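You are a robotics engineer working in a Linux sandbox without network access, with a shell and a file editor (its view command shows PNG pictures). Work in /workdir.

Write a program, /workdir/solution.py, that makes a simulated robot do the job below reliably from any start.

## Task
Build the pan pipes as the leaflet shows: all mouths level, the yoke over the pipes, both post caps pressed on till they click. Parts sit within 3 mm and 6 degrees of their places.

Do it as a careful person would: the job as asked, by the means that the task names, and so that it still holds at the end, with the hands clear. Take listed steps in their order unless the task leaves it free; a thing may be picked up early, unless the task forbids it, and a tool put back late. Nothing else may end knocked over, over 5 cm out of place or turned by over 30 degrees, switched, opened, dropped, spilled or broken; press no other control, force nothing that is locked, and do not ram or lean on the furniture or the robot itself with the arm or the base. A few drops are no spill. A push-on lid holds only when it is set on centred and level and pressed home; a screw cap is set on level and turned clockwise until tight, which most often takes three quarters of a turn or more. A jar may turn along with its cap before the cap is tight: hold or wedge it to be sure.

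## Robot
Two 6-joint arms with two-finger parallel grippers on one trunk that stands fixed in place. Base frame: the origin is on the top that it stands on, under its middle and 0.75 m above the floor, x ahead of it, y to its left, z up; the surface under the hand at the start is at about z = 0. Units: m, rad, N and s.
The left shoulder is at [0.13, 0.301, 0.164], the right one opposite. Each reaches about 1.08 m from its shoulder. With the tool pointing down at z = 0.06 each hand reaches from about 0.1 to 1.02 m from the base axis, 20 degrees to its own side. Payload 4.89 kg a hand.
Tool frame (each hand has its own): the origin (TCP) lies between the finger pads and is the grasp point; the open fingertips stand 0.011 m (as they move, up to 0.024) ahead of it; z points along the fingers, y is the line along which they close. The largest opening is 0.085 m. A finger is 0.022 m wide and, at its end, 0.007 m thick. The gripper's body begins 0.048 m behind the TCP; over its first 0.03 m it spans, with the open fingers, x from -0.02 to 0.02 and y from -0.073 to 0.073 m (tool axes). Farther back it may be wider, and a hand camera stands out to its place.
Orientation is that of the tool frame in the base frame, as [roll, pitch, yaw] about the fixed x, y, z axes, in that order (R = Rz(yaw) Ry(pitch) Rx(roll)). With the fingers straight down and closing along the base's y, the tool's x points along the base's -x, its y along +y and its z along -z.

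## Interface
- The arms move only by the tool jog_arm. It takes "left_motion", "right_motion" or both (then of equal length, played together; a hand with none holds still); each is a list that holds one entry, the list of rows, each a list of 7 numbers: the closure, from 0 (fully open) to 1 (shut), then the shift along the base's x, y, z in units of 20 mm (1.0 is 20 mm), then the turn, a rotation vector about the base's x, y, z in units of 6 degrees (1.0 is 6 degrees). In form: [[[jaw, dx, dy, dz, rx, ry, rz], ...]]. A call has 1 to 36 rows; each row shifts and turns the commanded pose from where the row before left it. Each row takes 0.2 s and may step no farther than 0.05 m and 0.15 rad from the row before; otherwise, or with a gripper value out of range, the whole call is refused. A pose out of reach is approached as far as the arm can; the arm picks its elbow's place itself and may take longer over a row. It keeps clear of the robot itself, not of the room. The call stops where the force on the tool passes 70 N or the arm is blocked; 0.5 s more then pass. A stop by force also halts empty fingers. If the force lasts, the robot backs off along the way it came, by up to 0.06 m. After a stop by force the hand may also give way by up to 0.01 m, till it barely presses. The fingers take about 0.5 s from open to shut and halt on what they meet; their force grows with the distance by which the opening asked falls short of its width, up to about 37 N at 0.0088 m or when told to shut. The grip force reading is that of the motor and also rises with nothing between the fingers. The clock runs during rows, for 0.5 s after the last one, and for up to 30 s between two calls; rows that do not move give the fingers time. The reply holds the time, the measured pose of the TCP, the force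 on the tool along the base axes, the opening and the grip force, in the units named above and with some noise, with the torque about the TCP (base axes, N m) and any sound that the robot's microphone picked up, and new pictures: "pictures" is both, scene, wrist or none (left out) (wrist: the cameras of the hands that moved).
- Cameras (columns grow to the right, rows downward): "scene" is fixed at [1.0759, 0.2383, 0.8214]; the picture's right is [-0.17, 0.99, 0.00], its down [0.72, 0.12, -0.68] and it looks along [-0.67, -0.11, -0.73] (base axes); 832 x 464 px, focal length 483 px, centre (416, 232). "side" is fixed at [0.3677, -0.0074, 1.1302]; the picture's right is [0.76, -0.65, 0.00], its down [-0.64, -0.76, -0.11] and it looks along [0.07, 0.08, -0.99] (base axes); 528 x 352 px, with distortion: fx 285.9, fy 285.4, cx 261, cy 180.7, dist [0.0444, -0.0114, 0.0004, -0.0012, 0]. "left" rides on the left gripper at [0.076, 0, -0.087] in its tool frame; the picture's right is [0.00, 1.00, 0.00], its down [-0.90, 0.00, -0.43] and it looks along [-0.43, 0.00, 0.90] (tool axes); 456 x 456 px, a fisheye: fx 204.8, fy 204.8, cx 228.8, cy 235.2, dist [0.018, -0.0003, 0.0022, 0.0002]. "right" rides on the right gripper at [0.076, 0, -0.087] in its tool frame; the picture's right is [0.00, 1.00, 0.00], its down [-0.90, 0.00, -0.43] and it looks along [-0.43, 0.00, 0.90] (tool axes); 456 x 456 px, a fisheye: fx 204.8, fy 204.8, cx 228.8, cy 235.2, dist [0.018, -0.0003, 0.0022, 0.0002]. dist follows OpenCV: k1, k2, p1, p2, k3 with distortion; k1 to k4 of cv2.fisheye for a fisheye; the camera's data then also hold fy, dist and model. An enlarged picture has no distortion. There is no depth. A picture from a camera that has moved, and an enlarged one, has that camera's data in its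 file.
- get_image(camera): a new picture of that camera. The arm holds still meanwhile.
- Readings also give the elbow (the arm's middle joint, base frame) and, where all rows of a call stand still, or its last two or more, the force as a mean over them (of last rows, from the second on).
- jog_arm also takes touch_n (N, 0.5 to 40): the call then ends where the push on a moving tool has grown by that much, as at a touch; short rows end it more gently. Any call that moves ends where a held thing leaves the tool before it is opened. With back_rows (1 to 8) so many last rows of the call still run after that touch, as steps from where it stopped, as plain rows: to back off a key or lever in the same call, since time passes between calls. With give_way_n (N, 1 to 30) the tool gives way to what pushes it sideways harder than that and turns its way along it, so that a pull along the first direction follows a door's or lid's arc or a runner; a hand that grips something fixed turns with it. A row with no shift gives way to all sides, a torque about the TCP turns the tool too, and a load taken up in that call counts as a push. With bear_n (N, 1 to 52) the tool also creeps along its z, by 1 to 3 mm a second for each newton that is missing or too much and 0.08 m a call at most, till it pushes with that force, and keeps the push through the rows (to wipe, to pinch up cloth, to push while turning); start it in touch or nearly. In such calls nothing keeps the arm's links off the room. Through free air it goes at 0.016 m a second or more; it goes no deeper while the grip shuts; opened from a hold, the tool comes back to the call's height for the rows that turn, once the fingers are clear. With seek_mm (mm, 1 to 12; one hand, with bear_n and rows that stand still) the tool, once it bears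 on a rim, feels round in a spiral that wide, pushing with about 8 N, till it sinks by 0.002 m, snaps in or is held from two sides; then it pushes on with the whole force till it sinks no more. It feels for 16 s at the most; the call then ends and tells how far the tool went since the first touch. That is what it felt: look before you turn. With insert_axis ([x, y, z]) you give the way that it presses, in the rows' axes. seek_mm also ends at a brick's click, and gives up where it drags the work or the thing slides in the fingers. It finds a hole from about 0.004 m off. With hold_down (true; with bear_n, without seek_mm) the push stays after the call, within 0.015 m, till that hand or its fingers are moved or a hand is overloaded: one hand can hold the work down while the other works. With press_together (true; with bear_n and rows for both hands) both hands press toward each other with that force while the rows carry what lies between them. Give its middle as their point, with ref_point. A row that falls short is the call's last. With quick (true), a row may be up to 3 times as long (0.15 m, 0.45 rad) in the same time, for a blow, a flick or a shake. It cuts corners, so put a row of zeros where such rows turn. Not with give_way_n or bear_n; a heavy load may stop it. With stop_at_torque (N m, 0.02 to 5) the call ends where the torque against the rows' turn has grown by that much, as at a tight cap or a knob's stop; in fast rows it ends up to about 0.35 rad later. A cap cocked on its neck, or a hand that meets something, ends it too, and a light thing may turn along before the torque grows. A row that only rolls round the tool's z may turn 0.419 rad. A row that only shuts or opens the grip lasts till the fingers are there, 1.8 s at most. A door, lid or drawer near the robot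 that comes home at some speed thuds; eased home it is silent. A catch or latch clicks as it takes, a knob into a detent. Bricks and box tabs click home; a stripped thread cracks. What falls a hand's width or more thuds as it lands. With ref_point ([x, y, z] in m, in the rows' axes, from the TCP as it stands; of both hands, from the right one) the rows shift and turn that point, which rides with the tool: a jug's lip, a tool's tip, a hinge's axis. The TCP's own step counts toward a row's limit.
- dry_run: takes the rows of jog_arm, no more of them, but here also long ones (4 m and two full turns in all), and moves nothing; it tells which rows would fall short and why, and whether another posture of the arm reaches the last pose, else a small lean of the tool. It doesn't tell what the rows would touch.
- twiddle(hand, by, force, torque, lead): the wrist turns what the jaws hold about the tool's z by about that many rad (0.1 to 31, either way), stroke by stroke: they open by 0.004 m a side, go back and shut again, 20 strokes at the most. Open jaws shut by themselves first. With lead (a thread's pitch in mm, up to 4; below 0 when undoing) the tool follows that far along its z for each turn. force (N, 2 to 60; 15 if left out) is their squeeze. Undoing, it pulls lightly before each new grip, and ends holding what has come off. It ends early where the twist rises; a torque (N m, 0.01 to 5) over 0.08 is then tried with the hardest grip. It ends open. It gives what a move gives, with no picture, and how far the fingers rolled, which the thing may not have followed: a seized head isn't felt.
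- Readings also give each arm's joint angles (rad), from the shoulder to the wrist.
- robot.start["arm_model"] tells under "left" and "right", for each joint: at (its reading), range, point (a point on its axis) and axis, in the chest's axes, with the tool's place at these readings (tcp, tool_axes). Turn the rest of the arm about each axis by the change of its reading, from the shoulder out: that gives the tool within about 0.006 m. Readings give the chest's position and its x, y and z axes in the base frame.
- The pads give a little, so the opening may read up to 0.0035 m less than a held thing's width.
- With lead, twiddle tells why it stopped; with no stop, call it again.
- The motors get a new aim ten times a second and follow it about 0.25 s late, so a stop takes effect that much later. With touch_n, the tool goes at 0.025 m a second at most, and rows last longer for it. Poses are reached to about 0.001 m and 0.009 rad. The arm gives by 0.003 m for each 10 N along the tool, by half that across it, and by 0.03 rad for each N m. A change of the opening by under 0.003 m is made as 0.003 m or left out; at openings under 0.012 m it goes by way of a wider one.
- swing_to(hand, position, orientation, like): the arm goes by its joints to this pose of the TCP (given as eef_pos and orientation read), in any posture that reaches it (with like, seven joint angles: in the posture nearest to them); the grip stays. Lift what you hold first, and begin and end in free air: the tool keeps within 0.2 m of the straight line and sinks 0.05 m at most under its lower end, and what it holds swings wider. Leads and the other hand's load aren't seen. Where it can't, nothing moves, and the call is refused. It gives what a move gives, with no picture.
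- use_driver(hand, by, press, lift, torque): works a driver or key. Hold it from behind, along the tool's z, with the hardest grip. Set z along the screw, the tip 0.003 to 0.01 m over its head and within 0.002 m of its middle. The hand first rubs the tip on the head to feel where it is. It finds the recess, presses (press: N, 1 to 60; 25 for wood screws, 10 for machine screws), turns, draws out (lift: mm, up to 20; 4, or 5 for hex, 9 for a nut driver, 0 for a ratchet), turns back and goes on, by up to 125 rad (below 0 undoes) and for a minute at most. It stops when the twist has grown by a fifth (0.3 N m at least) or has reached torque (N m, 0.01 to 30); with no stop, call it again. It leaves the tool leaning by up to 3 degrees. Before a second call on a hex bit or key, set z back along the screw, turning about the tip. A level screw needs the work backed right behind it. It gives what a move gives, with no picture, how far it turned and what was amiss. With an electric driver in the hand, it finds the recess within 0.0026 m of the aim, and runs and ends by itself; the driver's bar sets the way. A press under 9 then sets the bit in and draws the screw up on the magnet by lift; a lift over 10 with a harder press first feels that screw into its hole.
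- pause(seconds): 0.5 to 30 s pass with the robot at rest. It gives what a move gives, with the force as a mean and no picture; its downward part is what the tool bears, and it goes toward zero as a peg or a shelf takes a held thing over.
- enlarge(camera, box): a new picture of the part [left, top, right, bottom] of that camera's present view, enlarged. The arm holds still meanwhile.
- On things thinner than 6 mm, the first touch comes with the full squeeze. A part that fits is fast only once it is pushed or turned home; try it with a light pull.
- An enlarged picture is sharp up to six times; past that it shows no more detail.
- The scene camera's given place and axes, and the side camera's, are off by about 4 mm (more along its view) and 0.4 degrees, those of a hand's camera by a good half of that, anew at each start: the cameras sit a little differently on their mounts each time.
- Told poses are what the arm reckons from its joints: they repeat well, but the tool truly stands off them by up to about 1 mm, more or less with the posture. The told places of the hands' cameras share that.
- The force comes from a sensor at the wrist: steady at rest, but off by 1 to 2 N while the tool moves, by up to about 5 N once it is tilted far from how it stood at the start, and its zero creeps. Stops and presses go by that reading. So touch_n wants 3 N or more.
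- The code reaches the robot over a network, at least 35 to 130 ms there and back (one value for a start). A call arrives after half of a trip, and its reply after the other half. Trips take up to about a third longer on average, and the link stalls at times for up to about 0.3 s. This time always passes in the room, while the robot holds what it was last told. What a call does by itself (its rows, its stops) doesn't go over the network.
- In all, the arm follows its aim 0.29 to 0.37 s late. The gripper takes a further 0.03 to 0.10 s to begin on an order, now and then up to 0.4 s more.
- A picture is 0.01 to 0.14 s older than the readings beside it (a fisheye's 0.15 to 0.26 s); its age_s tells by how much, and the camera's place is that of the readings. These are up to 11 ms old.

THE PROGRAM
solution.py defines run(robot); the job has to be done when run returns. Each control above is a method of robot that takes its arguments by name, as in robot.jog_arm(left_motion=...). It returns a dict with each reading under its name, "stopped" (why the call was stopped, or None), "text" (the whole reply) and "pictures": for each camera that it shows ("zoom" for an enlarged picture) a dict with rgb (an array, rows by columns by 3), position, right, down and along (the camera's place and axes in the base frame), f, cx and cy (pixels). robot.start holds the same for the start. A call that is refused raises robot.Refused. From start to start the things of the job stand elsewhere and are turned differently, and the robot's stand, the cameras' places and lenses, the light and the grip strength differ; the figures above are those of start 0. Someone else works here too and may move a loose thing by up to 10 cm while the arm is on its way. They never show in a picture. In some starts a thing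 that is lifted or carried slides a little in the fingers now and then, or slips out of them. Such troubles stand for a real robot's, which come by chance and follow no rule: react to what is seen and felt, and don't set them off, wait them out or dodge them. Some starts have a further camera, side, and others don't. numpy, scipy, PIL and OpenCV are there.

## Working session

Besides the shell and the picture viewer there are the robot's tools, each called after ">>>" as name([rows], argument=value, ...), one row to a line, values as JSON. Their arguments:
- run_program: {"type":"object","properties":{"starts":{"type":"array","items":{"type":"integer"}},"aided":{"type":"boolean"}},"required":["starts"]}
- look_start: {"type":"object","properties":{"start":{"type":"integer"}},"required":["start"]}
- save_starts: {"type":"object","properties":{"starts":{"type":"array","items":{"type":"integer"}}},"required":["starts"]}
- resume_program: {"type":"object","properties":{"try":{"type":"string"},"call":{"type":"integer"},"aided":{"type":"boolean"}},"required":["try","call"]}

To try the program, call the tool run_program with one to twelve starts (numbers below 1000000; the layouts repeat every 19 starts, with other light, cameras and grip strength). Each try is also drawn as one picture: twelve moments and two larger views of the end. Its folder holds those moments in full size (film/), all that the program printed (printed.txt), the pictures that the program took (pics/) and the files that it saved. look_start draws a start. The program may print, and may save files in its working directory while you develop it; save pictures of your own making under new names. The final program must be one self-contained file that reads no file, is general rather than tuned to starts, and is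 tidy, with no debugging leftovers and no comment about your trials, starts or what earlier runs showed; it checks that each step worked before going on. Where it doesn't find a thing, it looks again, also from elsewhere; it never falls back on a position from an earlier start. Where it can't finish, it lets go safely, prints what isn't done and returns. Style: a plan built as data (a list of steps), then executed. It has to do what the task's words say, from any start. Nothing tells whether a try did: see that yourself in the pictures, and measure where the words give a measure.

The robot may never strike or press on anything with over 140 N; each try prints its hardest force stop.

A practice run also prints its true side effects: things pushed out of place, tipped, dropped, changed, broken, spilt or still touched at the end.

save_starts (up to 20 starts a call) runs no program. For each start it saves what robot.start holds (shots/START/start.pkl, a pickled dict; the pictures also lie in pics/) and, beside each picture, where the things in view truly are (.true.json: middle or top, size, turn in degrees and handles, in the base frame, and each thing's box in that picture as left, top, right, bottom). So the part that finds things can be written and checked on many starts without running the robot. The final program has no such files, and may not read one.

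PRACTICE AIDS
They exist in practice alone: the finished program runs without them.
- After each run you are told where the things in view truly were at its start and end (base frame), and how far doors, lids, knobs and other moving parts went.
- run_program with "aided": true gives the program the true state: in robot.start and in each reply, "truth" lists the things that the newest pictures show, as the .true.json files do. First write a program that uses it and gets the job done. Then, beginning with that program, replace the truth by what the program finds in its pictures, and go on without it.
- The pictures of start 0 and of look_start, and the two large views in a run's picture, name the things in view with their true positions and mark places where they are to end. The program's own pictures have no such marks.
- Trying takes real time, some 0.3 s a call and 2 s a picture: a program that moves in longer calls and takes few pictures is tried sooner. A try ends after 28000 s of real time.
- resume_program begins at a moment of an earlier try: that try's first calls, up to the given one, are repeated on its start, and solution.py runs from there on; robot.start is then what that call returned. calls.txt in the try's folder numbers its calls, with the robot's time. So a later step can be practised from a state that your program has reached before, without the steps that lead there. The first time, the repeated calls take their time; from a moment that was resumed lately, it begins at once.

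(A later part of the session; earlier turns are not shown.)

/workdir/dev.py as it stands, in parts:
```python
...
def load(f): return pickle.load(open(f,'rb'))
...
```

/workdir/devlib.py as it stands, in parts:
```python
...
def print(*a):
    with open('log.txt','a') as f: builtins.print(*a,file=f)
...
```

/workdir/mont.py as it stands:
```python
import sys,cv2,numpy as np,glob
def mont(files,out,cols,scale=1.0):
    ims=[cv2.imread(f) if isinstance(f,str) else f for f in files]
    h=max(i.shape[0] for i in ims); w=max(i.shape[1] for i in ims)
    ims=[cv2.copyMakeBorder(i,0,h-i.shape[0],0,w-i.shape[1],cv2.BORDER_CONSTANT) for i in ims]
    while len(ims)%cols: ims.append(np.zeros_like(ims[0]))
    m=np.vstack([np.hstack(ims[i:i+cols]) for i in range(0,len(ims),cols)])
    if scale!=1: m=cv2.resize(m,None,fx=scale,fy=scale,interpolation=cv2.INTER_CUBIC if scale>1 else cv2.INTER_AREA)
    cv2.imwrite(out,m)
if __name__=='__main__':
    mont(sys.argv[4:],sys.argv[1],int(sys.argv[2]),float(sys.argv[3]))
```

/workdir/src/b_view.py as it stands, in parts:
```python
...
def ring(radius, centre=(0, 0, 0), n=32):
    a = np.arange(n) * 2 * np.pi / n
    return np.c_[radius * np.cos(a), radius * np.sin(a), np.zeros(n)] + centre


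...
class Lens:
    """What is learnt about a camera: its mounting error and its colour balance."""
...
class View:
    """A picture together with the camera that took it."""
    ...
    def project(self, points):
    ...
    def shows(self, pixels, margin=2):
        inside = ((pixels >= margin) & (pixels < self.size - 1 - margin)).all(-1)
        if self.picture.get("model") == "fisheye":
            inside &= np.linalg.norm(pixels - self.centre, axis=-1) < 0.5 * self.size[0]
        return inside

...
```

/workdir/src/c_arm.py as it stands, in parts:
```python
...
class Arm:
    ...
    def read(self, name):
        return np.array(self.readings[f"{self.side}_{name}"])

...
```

```bash
cd /workdir && ls && cat build.sh dev.py devlib.py && cat src/a_head.py
```

```text
build.sh
dev.py
devlib.py
lib0.py
mont.py
pics
pk.py
runs
shots
solution.py
src
start0
v
#!/bin/bash
# build.sh [dev override file]
cat /workdir/src/*.py > /workdir/solution.py
if [ -n "$1" ]; then cat /workdir/devlib.py "$1" >> /workdir/solution.py; fi
import itertools, pickle, glob, json, sys
import cv2, numpy as np
from scipy import ndimage
from scipy.optimize import least_squares
from scipy.spatial.transform import Rotation
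from mont import mont
np.set_printoptions(suppress=True,precision=2,linewidth=160)
def load(f): return pickle.load(open(f,'rb'))
for _f in sorted(glob.glob('/workdir/src/*.py')): exec(compile(open(_f).read(),_f,'exec'))
def draw(view,pose,outs,scale=2,im=None):
    if im is None: im=cv2.resize(view.picture['rgb'][:,:,::-1].copy(),None,fx=scale,fy=scale,interpolation=cv2.INTER_CUBIC)
    for o in outs:
        if o.view is view:
            for u in (view.project(pose(o.points))+0.5)*scale-0.5:
                if abs(u).max()<5000: cv2.circle(im,tuple(int(v) for v in np.round(u)),1 if scale>1 else 0,(0,255,0),-1)
    return im

import pickle, builtins
def print(*a):
    with open('log.txt','a') as f: builtins.print(*a,file=f)
np.set_printoptions(suppress=True,precision=1,linewidth=200)
def keep(name,views): pickle.dump([v.picture for v in views],open(name+'.pkl','wb'))
"""Builds the pan pipes: nine pipes from the longest to the shortest, the yoke, the two post caps.

The hand cameras find the parts and are calibrated on the spot. Each part is measured again where
it lies and once more in the fingers, by fitting its outline to the picture's edges.
"""
import itertools

import cv2
import numpy as np
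from scipy import ndimage
from scipy.optimize import least_squares
from scipy.spatial.transform import Rotation

# ---------------------------------------------------------------- the kit (m)

BOARD_HALF = np.array([0.40, 0.17])
BOARD_TOP = 0.009
HOLDER_HALF, HOLDER_TOP = 0.016, 0.031

NOTES = ("do", "re", "mi", "fa", "sol", "la", "si", "high do", "high re")
LENGTHS = 0.16388 * 2 ** (-np.array([0, 2, 4, 5, 7, 9, 11, 12, 14]) / 12) + 0.010
PIPE_RADIUS, BORE_RADIUS = 0.008, 0.0059

# The frame's origin lies under its middle on the table; its x runs from the lowest socket to the highest.
FRAME_HALF, FRAME_PLATE = np.array([0.125, 0.04]), 0.019
SOCKET_X = 0.0205 * np.arange(-4, 5)
SOCKET_RADIUS, SOCKET_DEPTH = 0.0082, 0.018
MOUTH_LEVEL = 0.197
RIMS = np.c_[SOCKET_X, np.zeros(9), MOUTH_LEVEL - LENGTHS + SOCKET_DEPTH]
POST_X, POST_RADIUS, SHOULDER = 0.106, 0.007, 0.154
PIN_RADIUS, PIN_TOP = 0.0029, 0.172

# The yoke's origin is the middle of its top face, a cap's and a pipe's the middle of the foot.
YOKE_HALF, YOKE_THICK, YOKE_REST = np.array([0.118, 0.016]), 0.008, 0.029
YOKE_HOLE, PIN_HOLE = 0.0093, 0.0037
CAP_RADIUS, CAP_HEIGHT = 0.008, 0.015

# ---------------------------------------------------------------- the hand (m, tool axes)

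OPENING = 0.085
CAMERA_PLACE = np.array([0.0754, 0.0, -0.087])
CAMERA_PITCH = 0.445
```

```bash
cd /workdir && cat src/b_view.py src/c_arm.py
```

```text
# ---------------------------------------------------------------- geometry

UP = np.array([0.0, 0.0, 1.0])


def turn(vector):
    return Rotation.from_rotvec(vector).as_matrix()


def turn_of(matrix):
    return Rotation.from_matrix(matrix).as_rotvec()


def unit(v):
    return v / np.linalg.norm(v, axis=-1, keepdims=True)


def wrap(angle):
    return (angle + np.pi) % (2 * np.pi) - np.pi


def ring(radius, centre=(0, 0, 0), n=32):
    a = np.arange(n) * 2 * np.pi / n
    return np.c_[radius * np.cos(a), radius * np.sin(a), np.zeros(n)] + centre


def lathe(profile, centre=(0, 0, 0), n=48):
    """Points on a body of revolution; the profile lists (radius, height)."""
    return np.vstack([ring(r, UP * z + centre, n) for r, z in profile])


def corners(low, high):
    return np.array(list(itertools.product(*zip(low, high))), float)


class Pose:
    """A rigid placement: position p and axes R."""

    def __init__(self, p=(0, 0, 0), R=np.eye(3)):
        self.p, self.R = np.array(p, float), np.array(R, float)

    @staticmethod
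    def flat(p, yaw=0.0):
        return Pose(p, turn(UP * yaw))

    def __call__(self, points):
        return np.asarray(points, float) @ self.R.T + self.p

    def __mul__(self, other):
        return Pose(self(other.p), self.R @ other.R)

    def inverse(self):
        return Pose(-self.R.T @ self.p, self.R.T)

    def shifted(self, d):
        return Pose(self.p + d, self.R)

    def nudged(self, x):
        """Shifted by x[:3] along and turned by x[3:] about its own axes."""
        return self * Pose(x[:3], turn(x[3:]))

    @property
    def yaw(self):
        return np.arctan2(self.R[1, 0], self.R[0, 0])

    @property
    def lean(self):
        return np.arccos(np.clip(self.R[2, 2], -1, 1))


# ---------------------------------------------------------------- pictures

class Lens:
    """What is learnt about a camera: its mounting error and its colour balance."""

    def __init__(self):
        self.error = np.zeros(6)
        self.gain = np.ones(3)
        self.calibrated = False


class View:
    """A picture together with the camera that took it."""

    def __init__(self, picture, lens):
        self.picture, self.lens = picture, lens
        axes = np.array([picture["right"], picture["down"], picture["along"]]).T
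        self.told = Pose(picture["position"], Rotation.from_matrix(axes).as_matrix())
        self.focal = np.array([picture["f"], picture.get("fy", picture["f"])])
        self.centre = np.array([picture["cx"], picture["cy"]]) - 0.5
        self.size = np.array(picture["rgb"].shape[1::-1])
        self.layers = {}

    @property
    def camera(self):
        return self.told.nudged(self.lens.error)

    def project(self, points):
        q = self.camera.inverse()(points)
        model, k = self.picture.get("model"), self.picture.get("dist")
        if model == "fisheye":
            r = np.maximum(np.hypot(q[..., 0], q[..., 1]), 1e-9)
            t = np.arctan2(r, q[..., 2])
            u = q[..., :2] * (t * np.polyval([*k[::-1], 1], t * t) / r)[..., None]
        else:
            u = q[..., :2] / np.maximum(q[..., 2:], 1e-3)
            if model == "radial":
                u = u * np.polyval([k[4], k[1], k[0], 1], np.minimum((u * u).sum(-1), 2))[..., None]
        return u * self.focal + self.centre

    def shows(self, pixels, margin=2):
        inside = ((pixels >= margin) & (pixels < self.size - 1 - margin)).all(-1)
        if self.picture.get("model") == "fisheye":
            inside &= np.linalg.norm(pixels - self.centre, axis=-1) < 0.5 * self.size[0]
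        return inside

    def layer(self, name):
        """One colour measure of the picture, in which the mat and the table are low."""
        if name not in self.layers:
            rgb = cv2.GaussianBlur(self.picture["rgb"].astype(np.float32), (0, 0), 0.7)
            r, g, b = (rgb * self.lens.gain.astype(np.float32)).transpose(2, 0, 1) / 255
            self.layers[name] = {
                "light": lambda: (r + g + b) / 3,
                "yellow": lambda: (r + g) / 2 - b,
                "warm": lambda: (r - b) / (r + b + 0.15),
                "red": lambda: (r - g) / (r + g + 0.15),
                "gold": lambda: (g - b) / (g + b + 0.15),
            }[name]()
        return self.layers[name]

    def sample(self, name, pixels):
        return ndimage.map_coordinates(self.layer(name), [pixels[..., 1], pixels[..., 0]],
                                       order=1, mode="nearest")


# ---------------------------------------------------------------- fitting outlines to edges

class Outline:
    """Points of a part's model at which a colour measure falls along the given picture normals."""

    def __init__(self, view, layer, points, normals):
        self.view, self.layer, self.points, self.normals = view, layer, points, normals

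    def only(self, keep):
        return Outline(self.view, self.layer, self.points[keep], self.normals[keep])


def loop(view, pose, layer, points, hole=False):
    """A closed convex edge round something bright in the layer, or round a hole in it."""
    u = view.project(pose(points))
    along = unit(unit(np.roll(u, -1, 0) - u) + unit(u - np.roll(u, 1, 0)))
    normals = np.c_[along[:, 1], -along[:, 0]]
    outward = np.sign((normals * (u - u.mean(0))).sum())
    return Outline(view, layer, points, normals * (-outward if hole else outward))


def silhouette(view, pose, layer, points, spacing=0.002):
    """The contour that the view has of the convex body round the points."""
    hull = points[cv2.convexHull(view.project(pose(points)).astype(np.float32), returnPoints=False)[:, 0]]
    pieces = [np.linspace(a, b, 1 + int(np.linalg.norm(b - a) / spacing), endpoint=False)
              for a, b in zip(hull, np.roll(hull, -1, 0))]
    return loop(view, pose, layer, np.vstack(pieces))


def find_edges(outline, pose, reach, least):
    """The steepest fall within reach (m) of each point; returns the points kept and their pixels."""
    view, world = outline.view, pose(outline.points)
    u = view.project(world)
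    per_metre = np.linalg.norm(view.project(world + view.camera.R[:, 0] * 1e-4) - u, axis=1) / 1e-4
    span = np.maximum(reach * per_metre, 2.0)
    steps = np.linspace(-1, 1, 41)
    lines = u[:, None] + (span[:, None] * steps)[..., None] * outline.normals[:, None]
    offset = outline.normals[:, None] * 0.75
    fall = view.sample(outline.layer, lines - offset) - view.sample(outline.layer, lines + offset)
    best = np.clip((fall * (1 - 0.4 * steps ** 2)).argmax(1), 1, len(steps) - 2)
    rows = np.arange(len(u))
    for _ in range(4):
        best = np.clip(best + np.sign(fall[rows, best + 1] - fall[rows, best - 1]).astype(int)
                       * (np.maximum(fall[rows, best + 1], fall[rows, best - 1]) > fall[rows, best]),
                       1, len(steps) - 2)
    a, b, c = (fall[rows, best + k] for k in (-1, 0, 1))
    shown = view.shows(u, 4)
    keep = shown & (b >= np.maximum(a, c)) & (b > least)
    where = steps[best] + (steps[1] - steps[0]) * 0.5 * (a - c) / np.minimum(a - 2 * b + c, -1e-9)
    pixels = u + (where * span)[:, None] * outline.normals
    return outline.only(keep), pixels[keep], per_metre[keep], shown.sum()


def fit_pose(pose, outlines, doubt, reaches=(0.003, 0.002, 0.001, 0.0007), least=0.012, snug=0.0004):
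    """Moves the pose till outlines(pose) lie on the pictures' edges.

    doubt holds the expected error along and about the pose's own axes; 0 fixes that motion.
    Returns the pose and the share of outline points that have an edge within snug (m).
    """
    doubt = np.array(doubt, float)
    free, x, share = doubt > 0, np.zeros(6), 0.0
    for reach in reaches:
        now = pose.nudged(x)
        found = [find_edges(o, now, reach, least) for o in outlines(now) if len(o.points)]
        if sum(len(pixels) for _, pixels, _, _ in found) < 8:
            return now, 0.0

        def misses(x):
            placed = pose.nudged(x)
            return np.concatenate([((o.view.project(placed(o.points)) - pixels) * o.normals).sum(1) / scale
                                   for o, pixels, scale, _ in found])

        for _ in range(5):
            miss = misses(x)
            slope = np.array([(misses(x + 1e-6 * e) - miss) / 1e-6 for e in np.eye(6)[free]]).T
            weight = 1 / (0.0003 ** 2 * (1 + (miss / (0.25 * reach)) ** 2))
            prior = 1 / doubt[free] ** 2
            x[free] -= np.linalg.solve(slope.T * weight @ slope + np.diag(prior),
                                       slope.T @ (weight * miss) + prior * x[free])
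        share = (abs(misses(x)) < snug).sum() / max(1, sum(shown for *_, shown in found))
    return pose.nudged(x), share


# ---------------------------------------------------------------- arms

class Trouble(Exception):
    """A step did not work out."""


class Slipped(Trouble):
    """The carried part has left the fingers."""


def tool_axes(heading, tilt=0.0):
    """Fingers down, the camera on the heading's side; a tilt swings the fingers toward that side."""
    return turn(UP * heading) @ np.diag([1.0, -1.0, -1.0]) @ turn([0, tilt, 0])


def heading_of(axes):
    return np.arctan2(axes[0, 1], -axes[1, 1]) % (2 * np.pi)


def clipped(v, most):
    return v * min(1.0, most / max(np.linalg.norm(v), 1e-12))


class Arm:
    """One arm with its gripper and camera; it keeps track of the commanded pose."""

    MOUNT = Pose(CAMERA_PLACE, turn([0, -CAMERA_PITCH, 0]) @ turn(UP * np.pi / 2))
    JOINTS = [0, 1, 3, 4, 5, 6]

    def __init__(self, robot, side, readings):
        self.robot, self.side, self.readings = robot, side, readings
        self.lens = Lens()
        self.fisheye = robot.start["pictures"][side]
        self.aim, self.jaw, self.holding = self.pose, 0.0, False
        model = robot.start["arm_model"][side]
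        chest = Pose(readings["chest position"], np.array(readings["chest axes"]).T)
        self.rest = np.array(model["at"])[self.JOINTS]
        self.limits = np.array(model["range"])[self.JOINTS]
        self.points = chest(np.array(model["point"])[self.JOINTS])
        self.axes = unit(np.array(model["axis"])[self.JOINTS] @ chest.R.T)
        self.tool = chest * Pose(model["tcp"], Rotation.from_matrix(np.array(model["tool_axes"]).T).as_matrix())
        self.base = self.points[0] * [1, 1, 0]

    # -- readings

    def read(self, name):
        return np.array(self.readings[f"{self.side}_{name}"])

    @property
    def pose(self):
        return Pose(self.read("eef_pos"), Rotation.from_euler("xyz", self.read("orientation")).as_matrix())

    @property
    def width(self):
        return float(self.read("grip_width"))

    # -- kinematics

    def chain(self, angles):
        """The tool's pose, and a point and the axis of each joint."""
        moved, points, axes = Pose(), [], []
        for point, axis, angle in zip(self.points, self.axes, angles - self.rest):
            points.append(moved(point))
            axes.append(moved.R @ axis)
            spin = turn(axis * angle)
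            moved = moved * Pose(point - spin @ point, spin)
        return moved * self.tool, np.array(points), np.array(axes)

    def solve(self, goal):
        """Joint angles for the pose in the present posture, or None where there are none."""
        angles = self.rest.copy()
        for waypoint in self.route(self.tool, goal, 0.1, 0.4, sweep=True) + [goal] * 6:
            tool, points, axes = self.chain(angles)
            miss = np.r_[waypoint.p - tool.p, turn_of(waypoint.R @ tool.R.T)]
            slope = np.r_[np.cross(axes, tool.p - points).T, axes.T]
            angles += clipped(np.linalg.solve(slope.T @ slope + 1e-5 * np.eye(6), slope.T @ miss), 0.9)
        inside = (angles > self.limits[:, 0] + 0.1) & (angles < self.limits[:, 1] - 0.1)
        return angles if np.linalg.norm(miss) < 1e-3 and inside.all() and angles[2] > 0.3 else None

    def route(self, start, goal, step, swing, sweep=False):
        """Evenly spaced poses up to the goal: on a straight line, or sweeping round the arm's base."""
        headings = heading_of(start.R), heading_of(goal.R)
        leans = [turn(-UP * h) @ pose.R for h, pose in zip(headings, (start, goal))]
        lean = turn_of(leans[1] @ leans[0].T)
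        a, b = (complex(*(pose.p - self.base)[:2]) for pose in (start, goal))
        arc = np.angle(b / a)
        length = np.linalg.norm(goal.p - start.p)
        if sweep:
            length = np.linalg.norm([arc * max(abs(a), abs(b)), abs(b) - abs(a), goal.p[2] - start.p[2]])
        angle = np.hypot(headings[1] - headings[0], np.linalg.norm(lean))
        count = int(max(1, np.ceil(length / step), np.ceil(angle / swing)))
        poses = []
        for t in np.arange(1, count + 1) / count:
            p = start.p + t * (goal.p - start.p)
            if sweep:
                c = (abs(a) + t * (abs(b) - abs(a))) * np.exp(1j * (np.angle(a) + t * arc))
                p[:2] = self.base[:2] + [c.real, c.imag]
            poses.append(Pose(p, turn(UP * (headings[0] + t * (headings[1] - headings[0]))) @ turn(t * lean) @ leans[0]))
        return poses

    def rows(self, poses):
        return [[float(v) for v in (self.jaw, *((b.p - a.p) / 0.02), *(turn_of(b.R @ a.R.T) / np.radians(6)))]
                for a, b in zip([self.aim] + poses, poses)]

    # -- motion

    def follow(self, poses, **options):
        """Runs through the poses, one a row; returns the last reply."""
        for first in range(0, len(poses), 36):
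            part = poses[first:first + 36]
            reply = self.robot.jog_arm(**{f"{self.side}_motion": [self.rows(part)]}, **options)
            self.readings.update(reply)
            now = self.pose
            if reply["stopped"] or "bear_n" in options:
                nearest = min(part, key=lambda q: np.linalg.norm(q.p - now.p) + np.linalg.norm(turn_of(q.R @ now.R.T)))
                self.aim = Pose(now.p, nearest.R)
            else:
                self.aim = part[-1]
            # The arm rests within a small band round its command; what lies beyond is the command's own drift.
            self.aim = Pose(now.p + clipped(self.aim.p - now.p, 0.0012),
                            turn(clipped(turn_of(self.aim.R @ now.R.T), 0.008)) @ now.R)
            if self.holding and self.width < 0.010:
                self.holding = False
                raise Slipped("the part slipped out of the fingers")
            if reply["stopped"]:
                break
        return reply

    def path(self, goals, step=0.035, sweep=False):
        poses = [self.aim]
        for goal in goals:
            poses += self.route(poses[-1], goal, step, 0.13, sweep)
        return poses[1:]

    def move(self, *goals, step=0.035, sweep=False, **options):
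        """Moves through free air and comes to rest."""
        reply = self.follow(self.path(goals, step, sweep) + [goals[-1]] * 2, **options)
        if reply["stopped"] or np.linalg.norm(self.pose.p - goals[-1].p) > 0.005:
            raise Trouble(f"the {self.side} hand fell short: {reply['stopped'] or 'out of reach'}")

    def travel(self, goal, height):
        """Rises to the height, sweeps over to the goal and comes down on it."""
        over = [Pose([*pose.p[:2], max(height, pose.p[2])], pose.R) for pose in (self.aim, goal)]
        self.move(*over, goal, sweep=True)

    def set_opening(self, width):
        self.jaw = float(np.clip(1 - width / OPENING, 0, 1))
        self.holding = self.holding and width == 0
        self.follow([self.aim] * 3)

    def objection(self, *goals):
        """Why the arm could not go through the goals from here, or None."""
        reply = self.robot.dry_run(**{f"{self.side}_motion": [self.rows(self.path(goals, 0.25, True))]})
        return reply.get(f"{self.side} hand would fall short")

    # -- camera

    def look(self):
        return View(self.robot.get_image(camera=self.side)["pictures"][self.side], self.lens)

    def zoom(self, points, margin=0.008):
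        """An enlarged picture that holds the points."""
        camera = self.pose * self.MOUNT
        whole = View({**self.fisheye, "position": camera.p, "right": camera.R[:, 0],
                      "down": camera.R[:, 1], "along": camera.R[:, 2]}, self.lens)
        u = whole.project((np.atleast_2d(points)[:, None] + ring(margin, n=8)).reshape(-1, 3))
        low = np.clip(np.floor(u.min(0)), 0, whole.size - 16)
        high = np.clip(np.ceil(u.max(0)), low + 16, whole.size)
        reply = self.robot.enlarge(camera=self.side, box=[int(v) for v in (*low, *high)])
        return View(reply["pictures"]["zoom"], self.lens)

    def camera_over(self, point, height, heading):
        """The tool pose that puts the camera straight over the point, the TCP at the height."""
        axes = tool_axes(heading)
        return Pose([*(np.array(point)[:2] - (axes @ CAMERA_PLACE)[:2]), height], axes)
```

```bash
cd /workdir && ls runs runs/010_start0 && cat > /tmp/s1.py <<'E'
exec(open('/workdir/dev.py').read())
ims=[]
for s in (0,12):
    pics=load(f'runs/010_start{s}/survey.pkl')
    for i,p in enumerate(pics):
        cv2.imwrite(f'v/sv{s}_{i}.png',p['rgb'][:,:,::-1])
        ims.append(f'v/sv{s}_{i}.png')
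    print(load(f'runs/010_start{s}/truth.pkl')[:40])
mont(ims,'v/sv.png',4,1.0)
E
python3 /tmp/s1.py | cut -c1-3500
```

```text
runs:
002_start18
003_start18
004_start18
005_start18
006_start18
007_start18
008_start18
009_start18
010_start0
010_start12
010_start13
010_start4

runs/010_start0:
calls.txt
film
film.png
pics
printed.txt
solution.py
survey.pkl
truth.pkl
[{'name': 'do pipe', 'centre': [0.405, 0.27, 0.096], 'size': [0.016, 0.016, 0.174], 'yaw': -90.0, 'tilt': 0, 'foot_top_z': [0.009, 0.183]}, {'name': 're pipe', 'centre': [0.305, -0.15, 0.087], 'size': [0.016, 0.016, 0.156], 'yaw': -90.0, 'tilt': 0, 'foot_top_z': [0.009, 0.165]}, {'name': 'mi pipe', 'centre': [0.305, 0.34, 0.079], 'size': [0.016, 0.016, 0.14], 'yaw': -90.0, 'tilt': 0, 'foot_top_z': [0.009, 0.149]}, {'name': 'fa pipe', 'centre': [0.405, -0.22, 0.075], 'size': [0.016, 0.016, 0.133], 'yaw': -90.0, 'tilt': 0, 'foot_top_z': [0.009, 0.142]}, {'name': 'sol pipe', 'centre': [0.305, 0.27, 0.069], 'size': [0.016, 0.016, 0.119], 'yaw': -90.0, 'tilt': 0, 'foot_top_z': [0.009, 0.128]}, {'name': 'la pipe', 'centre': [0.305, -0.29, 0.063], 'size': [0.016, 0.016, 0.107], 'yaw': -90.0, 'tilt': 0, 'foot_top_z': [0.009, 0.116]}, {'name': 'si pipe', 'centre': [0.305, 0.41, 0.057], 'size': [0.016, 0.016, 0.097], 'yaw': -90.0, 'tilt': 0, 'foot_top_z': [0.009, 0.106]}, {'name': 'high do pipe', 'centre': [0.405, -0.15, 0.055], 'size': [0.016, 0.016, 0.092], 'yaw': -90.0, 'tilt': 0, 'foot_top_z': [0.009, 0.101]}, {'name': 'high re pipe', 'centre': [0.405, 0.34, 0.051], 'size': [0.016, 0.016, 0.083], 'yaw': -90.0, 'tilt': 0, 'foot_top_z': [0.009, 0.092]}, {'name': 'pipe yoke', 'centre': [0.215, 0.06, 0.025], 'size': [0.236, 0.032, 0.008], 'yaw': -90.0, 'tilt': 0, 'foot_top_z': [0.021, 0.029]}, {'name': 'post cap', 'centre':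 [0.371, 0.419, 0.017], 'size': [0.016, 0.016, 0.015], 'yaw': 10.0, 'tilt': 0, 'foot_top_z': [0.009, 0.024]}, {'name': 'post cap', 'centre': [0.173, 0.074, 0.017], 'size': [0.016, 0.016, 0.015], 'yaw': 159.0, 'tilt': 0, 'foot_top_z': [0.009, 0.024]}, {'name': 'electric pencil sharpener start key', 'centre': [0.555, 0.212, 0.112], 'handles': [[0.555, 0.212, 0.115]], 'moves': 'slides', 'axis': [0.0, 0.0, -1.0], 'now': -0.0, 'shut_open': [0.0, 0.003]}, {'name': 'battery charger', 'centre': [0.578, -0.03, 0.014], 'size': [0.09, 0.115, 0.028], 'yaw': -90.0, 'tilt': 0, 'foot_top_z': [0.0, 0.028]}, {'name': 'battery charger plug', 'centre': [0.745, -0.1, 0.075], 'size': [0.034, 0.036, 0.043], 'yaw': -90.0, 'tilt': 90, 'foot_top_z': [0.057, 0.093]}, {'name': 'electric pencil sharpener', 'centre': [0.59, 0.2, 0.055], 'size': [0.085, 0.11, 0.11], 'yaw': -90.0, 'tilt': 0, 'foot_top_z': [0.0, 0.11]}]
[{'name': 'do pipe', 'centre': [0.405, 0.52, 0.096], 'size': [0.016, 0.016, 0.174], 'yaw': -90.0, 'tilt': 0, 'foot_top_z': [0.009, 0.183]}, {'name': 're pipe', 'centre': [0.305, 0.1, 0.087], 'size': [0.016, 0.016, 0.156], 'yaw': -90.0, 'tilt': 0, 'foot_top_z': [0.009, 0.165]}, {'name': 'mi pipe', 'centre': [0.305, 0.59, 0.079], 'size': [0.016, 0.016, 0.14], 'yaw': -90.0, 'tilt': 0, 'foot_top_z': [0.009, 0.149]}, {'name': 'fa pipe', 'centre': [0.405, 0.03, 0.075], 'size': [0.016, 0.016, 0.133], 'yaw': -90.0, 'tilt': 0, 'foot_top_z': [0.009, 0.142]}, {'name': 'sol pipe', 'centre': [0.305, 0.52, 0.069], 'size': [0.016, 0.016, 0.119], 'yaw': -90.0, 'tilt': 0, 'foot_top_z': [0.009, 0.128]}, {'name': 'la pipe', 'centre': [0.305, -0.04, 0.063], 'size': [0.016, 0.016, 0.107], 'yaw': -90.0, 'tilt': 0, 'foot_top_z': [0.009, 0.116]}, {'name': 'si pipe', 'centre': [0.305, 0.66, 0.057], 'size': [0.016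, 0.016, 0.097], 'yaw': -90.0, 'tilt': 0, 'foot_top_z': [0.009, 0.106]}, {'name': 'high do pipe', 'centre': [0.405, 0.1, 0.055], 'size': [0.016, 0.016, 0.092], 'yaw': -90.0, 'tilt': 0, 'foot_top_z': [0.009, 0.101]}, {'name': 'high re pipe', 'centre': [0.405, 0.59, 0.051], 'size': [0.016, 0.016, 0.083], 'yaw': -90.0, 'tilt': 0, 'foot_top_z': [0.009, 0.092]}, {'name': 'pipe yoke', 'centre': [0.215, 0.31, 0.025], 'size': [0.236, 0.032, 0.008], 'yaw': -90.0, 'tilt': 0, 'foot_top_z': [0.021, 0.029]}, {'name': 'post cap', 'centre': [0.147, 0.316, 0.008], 'size': [0.016, 0.016, 0.015], 'yaw': -9.0, 'tilt': 0, 'foot_top_z': [0.0, 0.015]}, {'name': 'post cap', 'centre': [0.379, 0.149, 0.017], 'size': [0.016, 0.016, 0.015], 'yaw': -76.0, 'tilt': 0, 'foot_top_z': [0.009, 0.024]}, {'name': 'electric pencil sharpener start key', 'centre': [0.555, 0.462, 0.112], 'handles': [[0.555, 0.462, 0.115]], 'moves': 'slides', 'axis': [0.0, 0.0, -1.0], 'now': -0.0, 'shut_open': [0.0, 0.003]}, {'name': 'label printer battery cover', 'centre': [0.351, -0.155, 0.032], 'handles': [[0.33, -0.155, 0.033]], 'moves': 'turns', 'axis': [0.0, 1.0, 0.0], 'pivot': [0.374, -0.155, 0.034], 'now': 0.0, 'shut_open': [0.0, 115.0]}, {'name': 'label printer letter q key', 'centre': [0.285, -0.132, 0.026], 'handles': [[0.285, -0.132, 0.029]], 'moves': 'slides', 'axis': [0.0, 0.0, -1.0], 'now': -0.0, 'shut_open': [0.0, 0.003]}, {'name': 'electric pencil sharpener', 'centre': [0.59, 0.45, 0.055], 'size': [0.085, 0.11, 0.11], 'yaw': -90.0, 'tilt': 0, 'foot_top_z': [0.0, 0.11]}]
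```

View /workdir/v/sv.png

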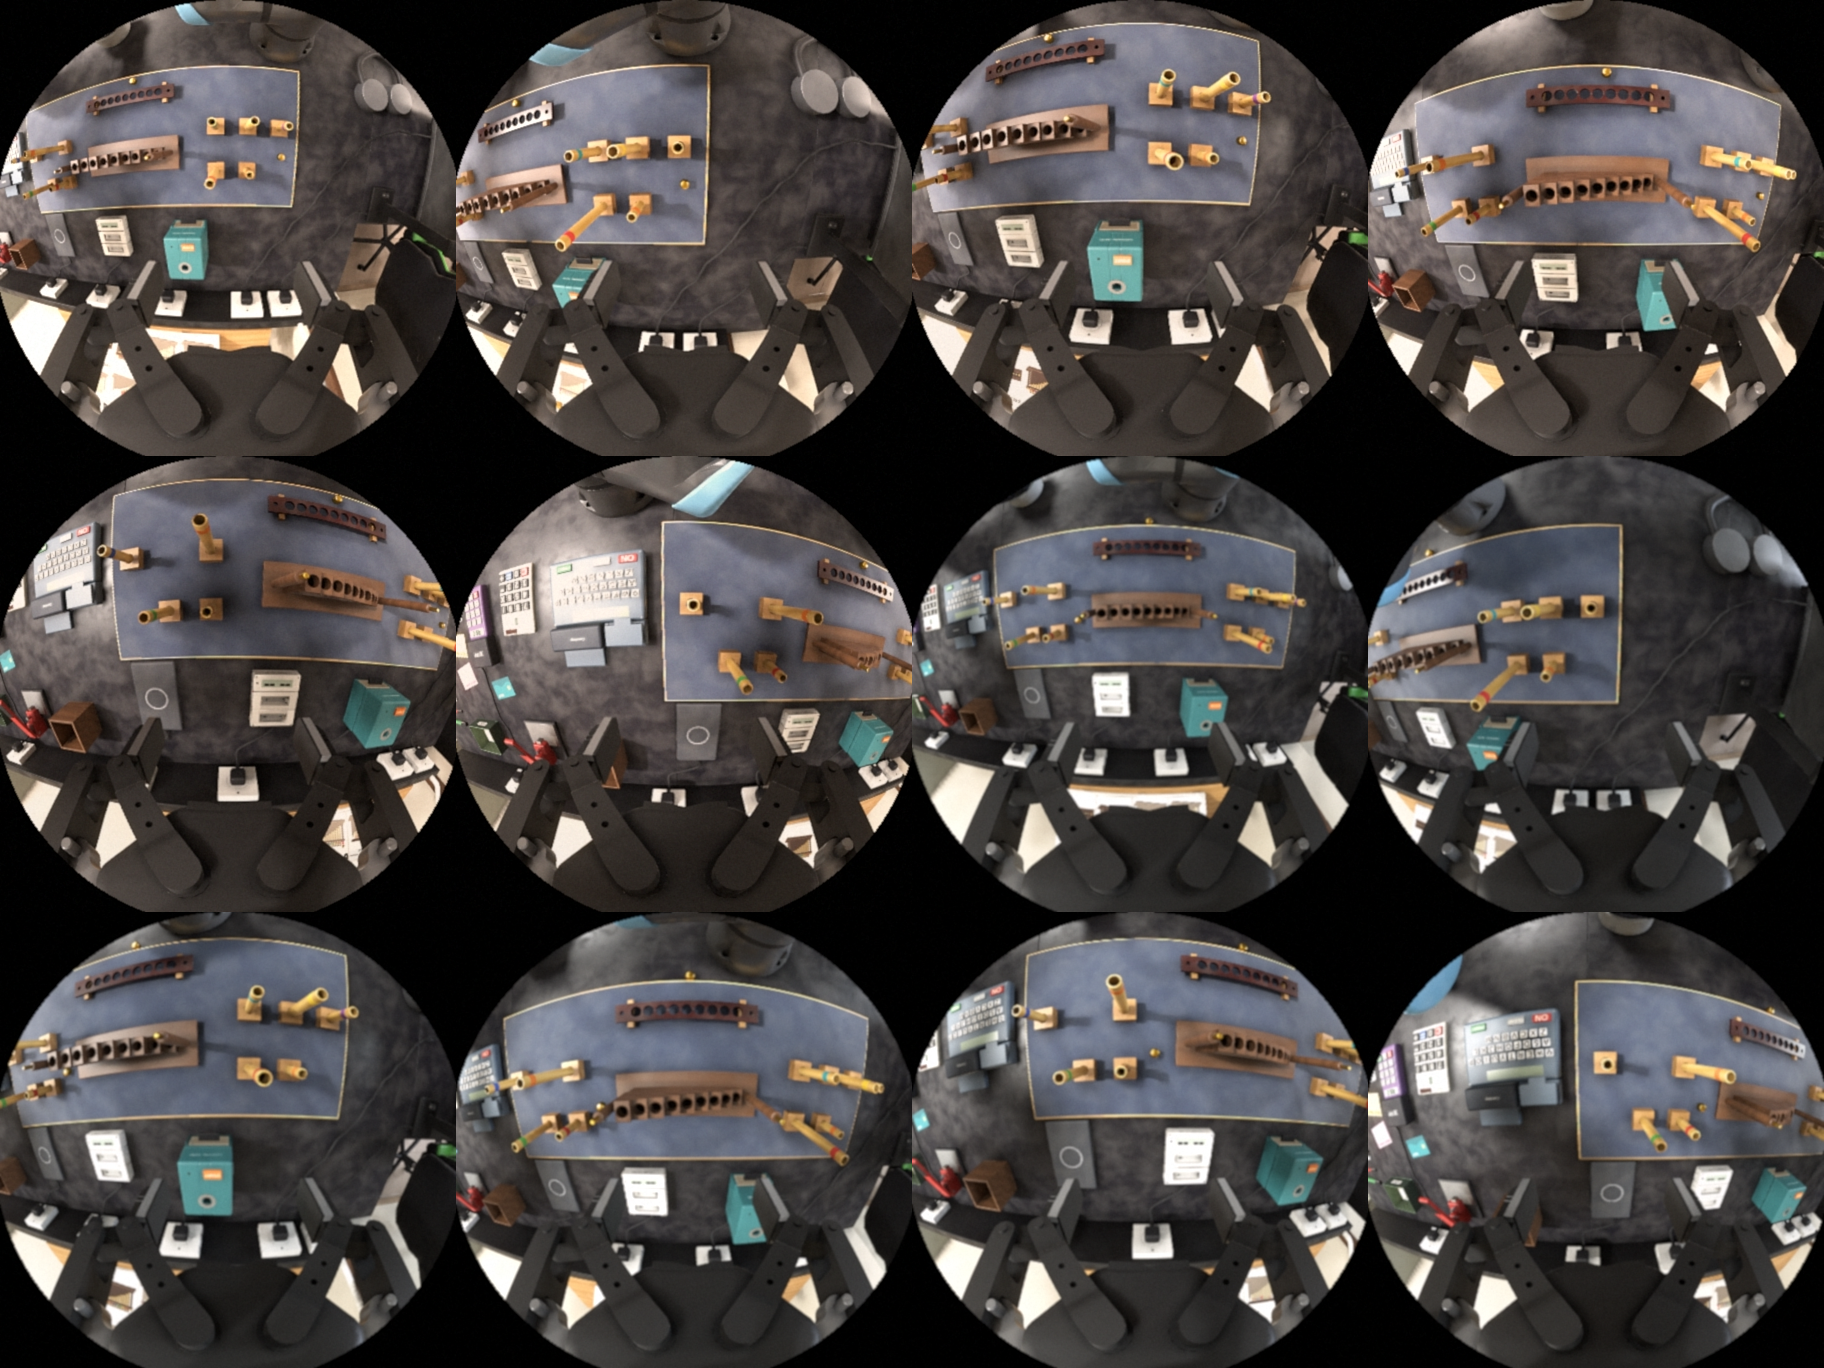

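```bash
cd /workdir && cat > /tmp/s2.py <<'E'
exec(open('/workdir/dev.py').read())
Y0={0:.06,2:.26}
for s in (3,4,11,18):Y0[s]=.11
for s in (5,6,8,10,13,14,16):Y0[s]=.16
for s in (1,7,9,12,15,17):Y0[s]=.31
# colour of things under each camera
for s in (0,4,12,13):
    pics=load(f'runs/010_start{s}/survey.pkl'); y0=Y0[s]
    tr=load(f'runs/010_start{s}/truth.pkl')
    caps=[t['centre'] for t in tr if t['name']=='post cap']
    print('start',s,caps)
    for p in pics:
        v=View(p,Lens())
        def col(P):
            u=v.project(np.array(P,float)); ok=v.shows(u)
            if not ok.any(): return None
            u=u[ok].round().astype(int); return np.median(p['rgb'][u[:,1],u[:,0]],0).astype(int)
        mat=col([(x,y0+y,.009) for x in np.linspace(.17,.48,12) for y in np.linspace(-.38,.38,20)])
        print('  mat',mat,'plate',col([(.33,y0+y,.019) for y in np.linspace(-.1,.1,9)]),'pipe',col([(.405,y0+.21,z) for z in np.linspace(.05,.14,9)]),'yoke',col([(.215+d,y0+y,.029) for d in (-.012,.012) for y in np.linspace(-.1,.1,9)]),'cap',col(ring(.004,caps[0])),col(ring(.004,caps[1])))
E
python3 /tmp/s2.py
```

```text
start 0 [[0.371, 0.419, 0.017], [0.173, 0.074, 0.017]]
  mat [122 119 128] plate [219 177 155] pipe [253 187 108] yoke [138 104  99] cap [221 178  99] [240 218 157]
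  mat [135 127 133] plate [246 210 191] pipe [229 165  84] yoke [228 206 198] cap [200 150  66] [235 211 165]
  mat [119 114 124] plate [207 172 155] pipe [255 230 166] yoke [111  84  80] cap [205 165 105] [244 213 152]
  mat [131 124 129] plate [174 126  96] pipe [254 197 109] yoke [99 70 68] cap [222 185 124] [216 171 109]
  mat [108 100  99] plate [141  98  73] pipe [254 204 118] yoke [83 68 58] cap [176 143 109] [167 128  70]
  mat [112 101 102] plate [145 100  75] pipe [193 141  76] yoke [128 115 100] cap None [178 137  75]
start 4 [[0.16, 0.347, 0.017], [0.198, -0.145, 0.017]]
  mat [101 115 132] plate [189 181 168] pipe [221 191 112] yoke [118 104 102] cap [163 142  78] [155 143  84]
  mat [113 127 138] plate [216 215 204] pipe [189 166 100] yoke [224 236 237] cap [164 148  78] None
  mat [106 120 138] plate [209 204 191] pipe [255 247 184] yoke [119 103 102] cap [154 132  61] None
  mat [114 127 137] plate [161 139 115] pipe [223 193 112] yoke [104  77  76] cap [159 141  70] [175 159  89]
  mat [107 117 128] plate [158 131 106] pipe [252 230 140] yoke [93 68 68] cap None [192 169  81]
  mat [109 118 125] plate [163 140 121] pipe [171 147  85] yoke [150 145 151] cap None [170 144  66]
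start 12 [[0.147, 0.316, 0.008], [0.379, 0.149, 0.017]]
  mat [ 98 101 110] plate [119  96  83] pipe [200 159  89] yoke [82 75 83] cap [100  86  53] [126 121 114]
  mat [106 101 106] plate [182 166 156] pipe [155 133  95] yoke [112 118 132] cap [114 105  95] [87 68 56]
  mat [ 99 102 116] plate [171 154 142] pipe [213 164  96] yoke [75 74 85] cap [166 156 135] [136 124 109]
  mat [111 113 124] plate [137 105  87] pipe [195 151  79] yoke [88 86 92] cap [88 77 63] [137 134 132]
  mat [109 113 123] plate [133 105  90] pipe [214 168  96] yoke [98 88 90] cap [86 67 38] [128 117 107]
  mat [109 108 112] plate [135 107  94] pipe [146 112  61] yoke [118 118 127] cap [113  95  58] [137 116  71]
start 13 [[0.184, 0.433, 0.017], [0.429, 0.19, 0.017]]
  mat [70 71 79] plate [128 105  89] pipe [189 145  78] yoke [74 54 51] cap [133 109  60] [136 107  53]
  mat [94 90 92] plate [169 151 139] pipe [185 147  87] yoke [169 161 158] cap [115  88  35] [112  92  52]
  mat [82 83 88] plate [147 127 115] pipe [204 173 107] yoke [88 65 64] cap [122  99  50] [140 118  63]
  mat [89 90 95] plate [130 100  79] pipe [186 146  75] yoke [82 53 49] cap [124 107  71] [150 115  54]
  mat [ 96  94 100] plate [142 108  82] pipe [225 184 107] yoke [83 57 52] cap None [138 108  43]
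  mat [87 83 85] plate [136 108  96] pipe [146 113  62] yoke [123 109 112] cap None [74 59 31]
```

```bash
cd /workdir && python3 -c "
import cv2
for s in (0,12):
  im=cv2.imread(f'v/sv{s}_3.png')[:,:,::-1]
  print(im[130,200],im[130,100],im[225,200],im[40,200],im[280,250])
im=cv2.imread('v/sv0_3.png'); cv2.imwrite('v/t.png',cv2.resize(im,None,fx=2,fy=2,interpolation=cv2.INTER_CUBIC))
"
```

```text
[110 111 126] [151 149 162] [92 90 95] [68 59 58] [69 61 58]
[113 123 143] [139 147 165] [109 116 134] [64 62 62] [66 63 62]
```

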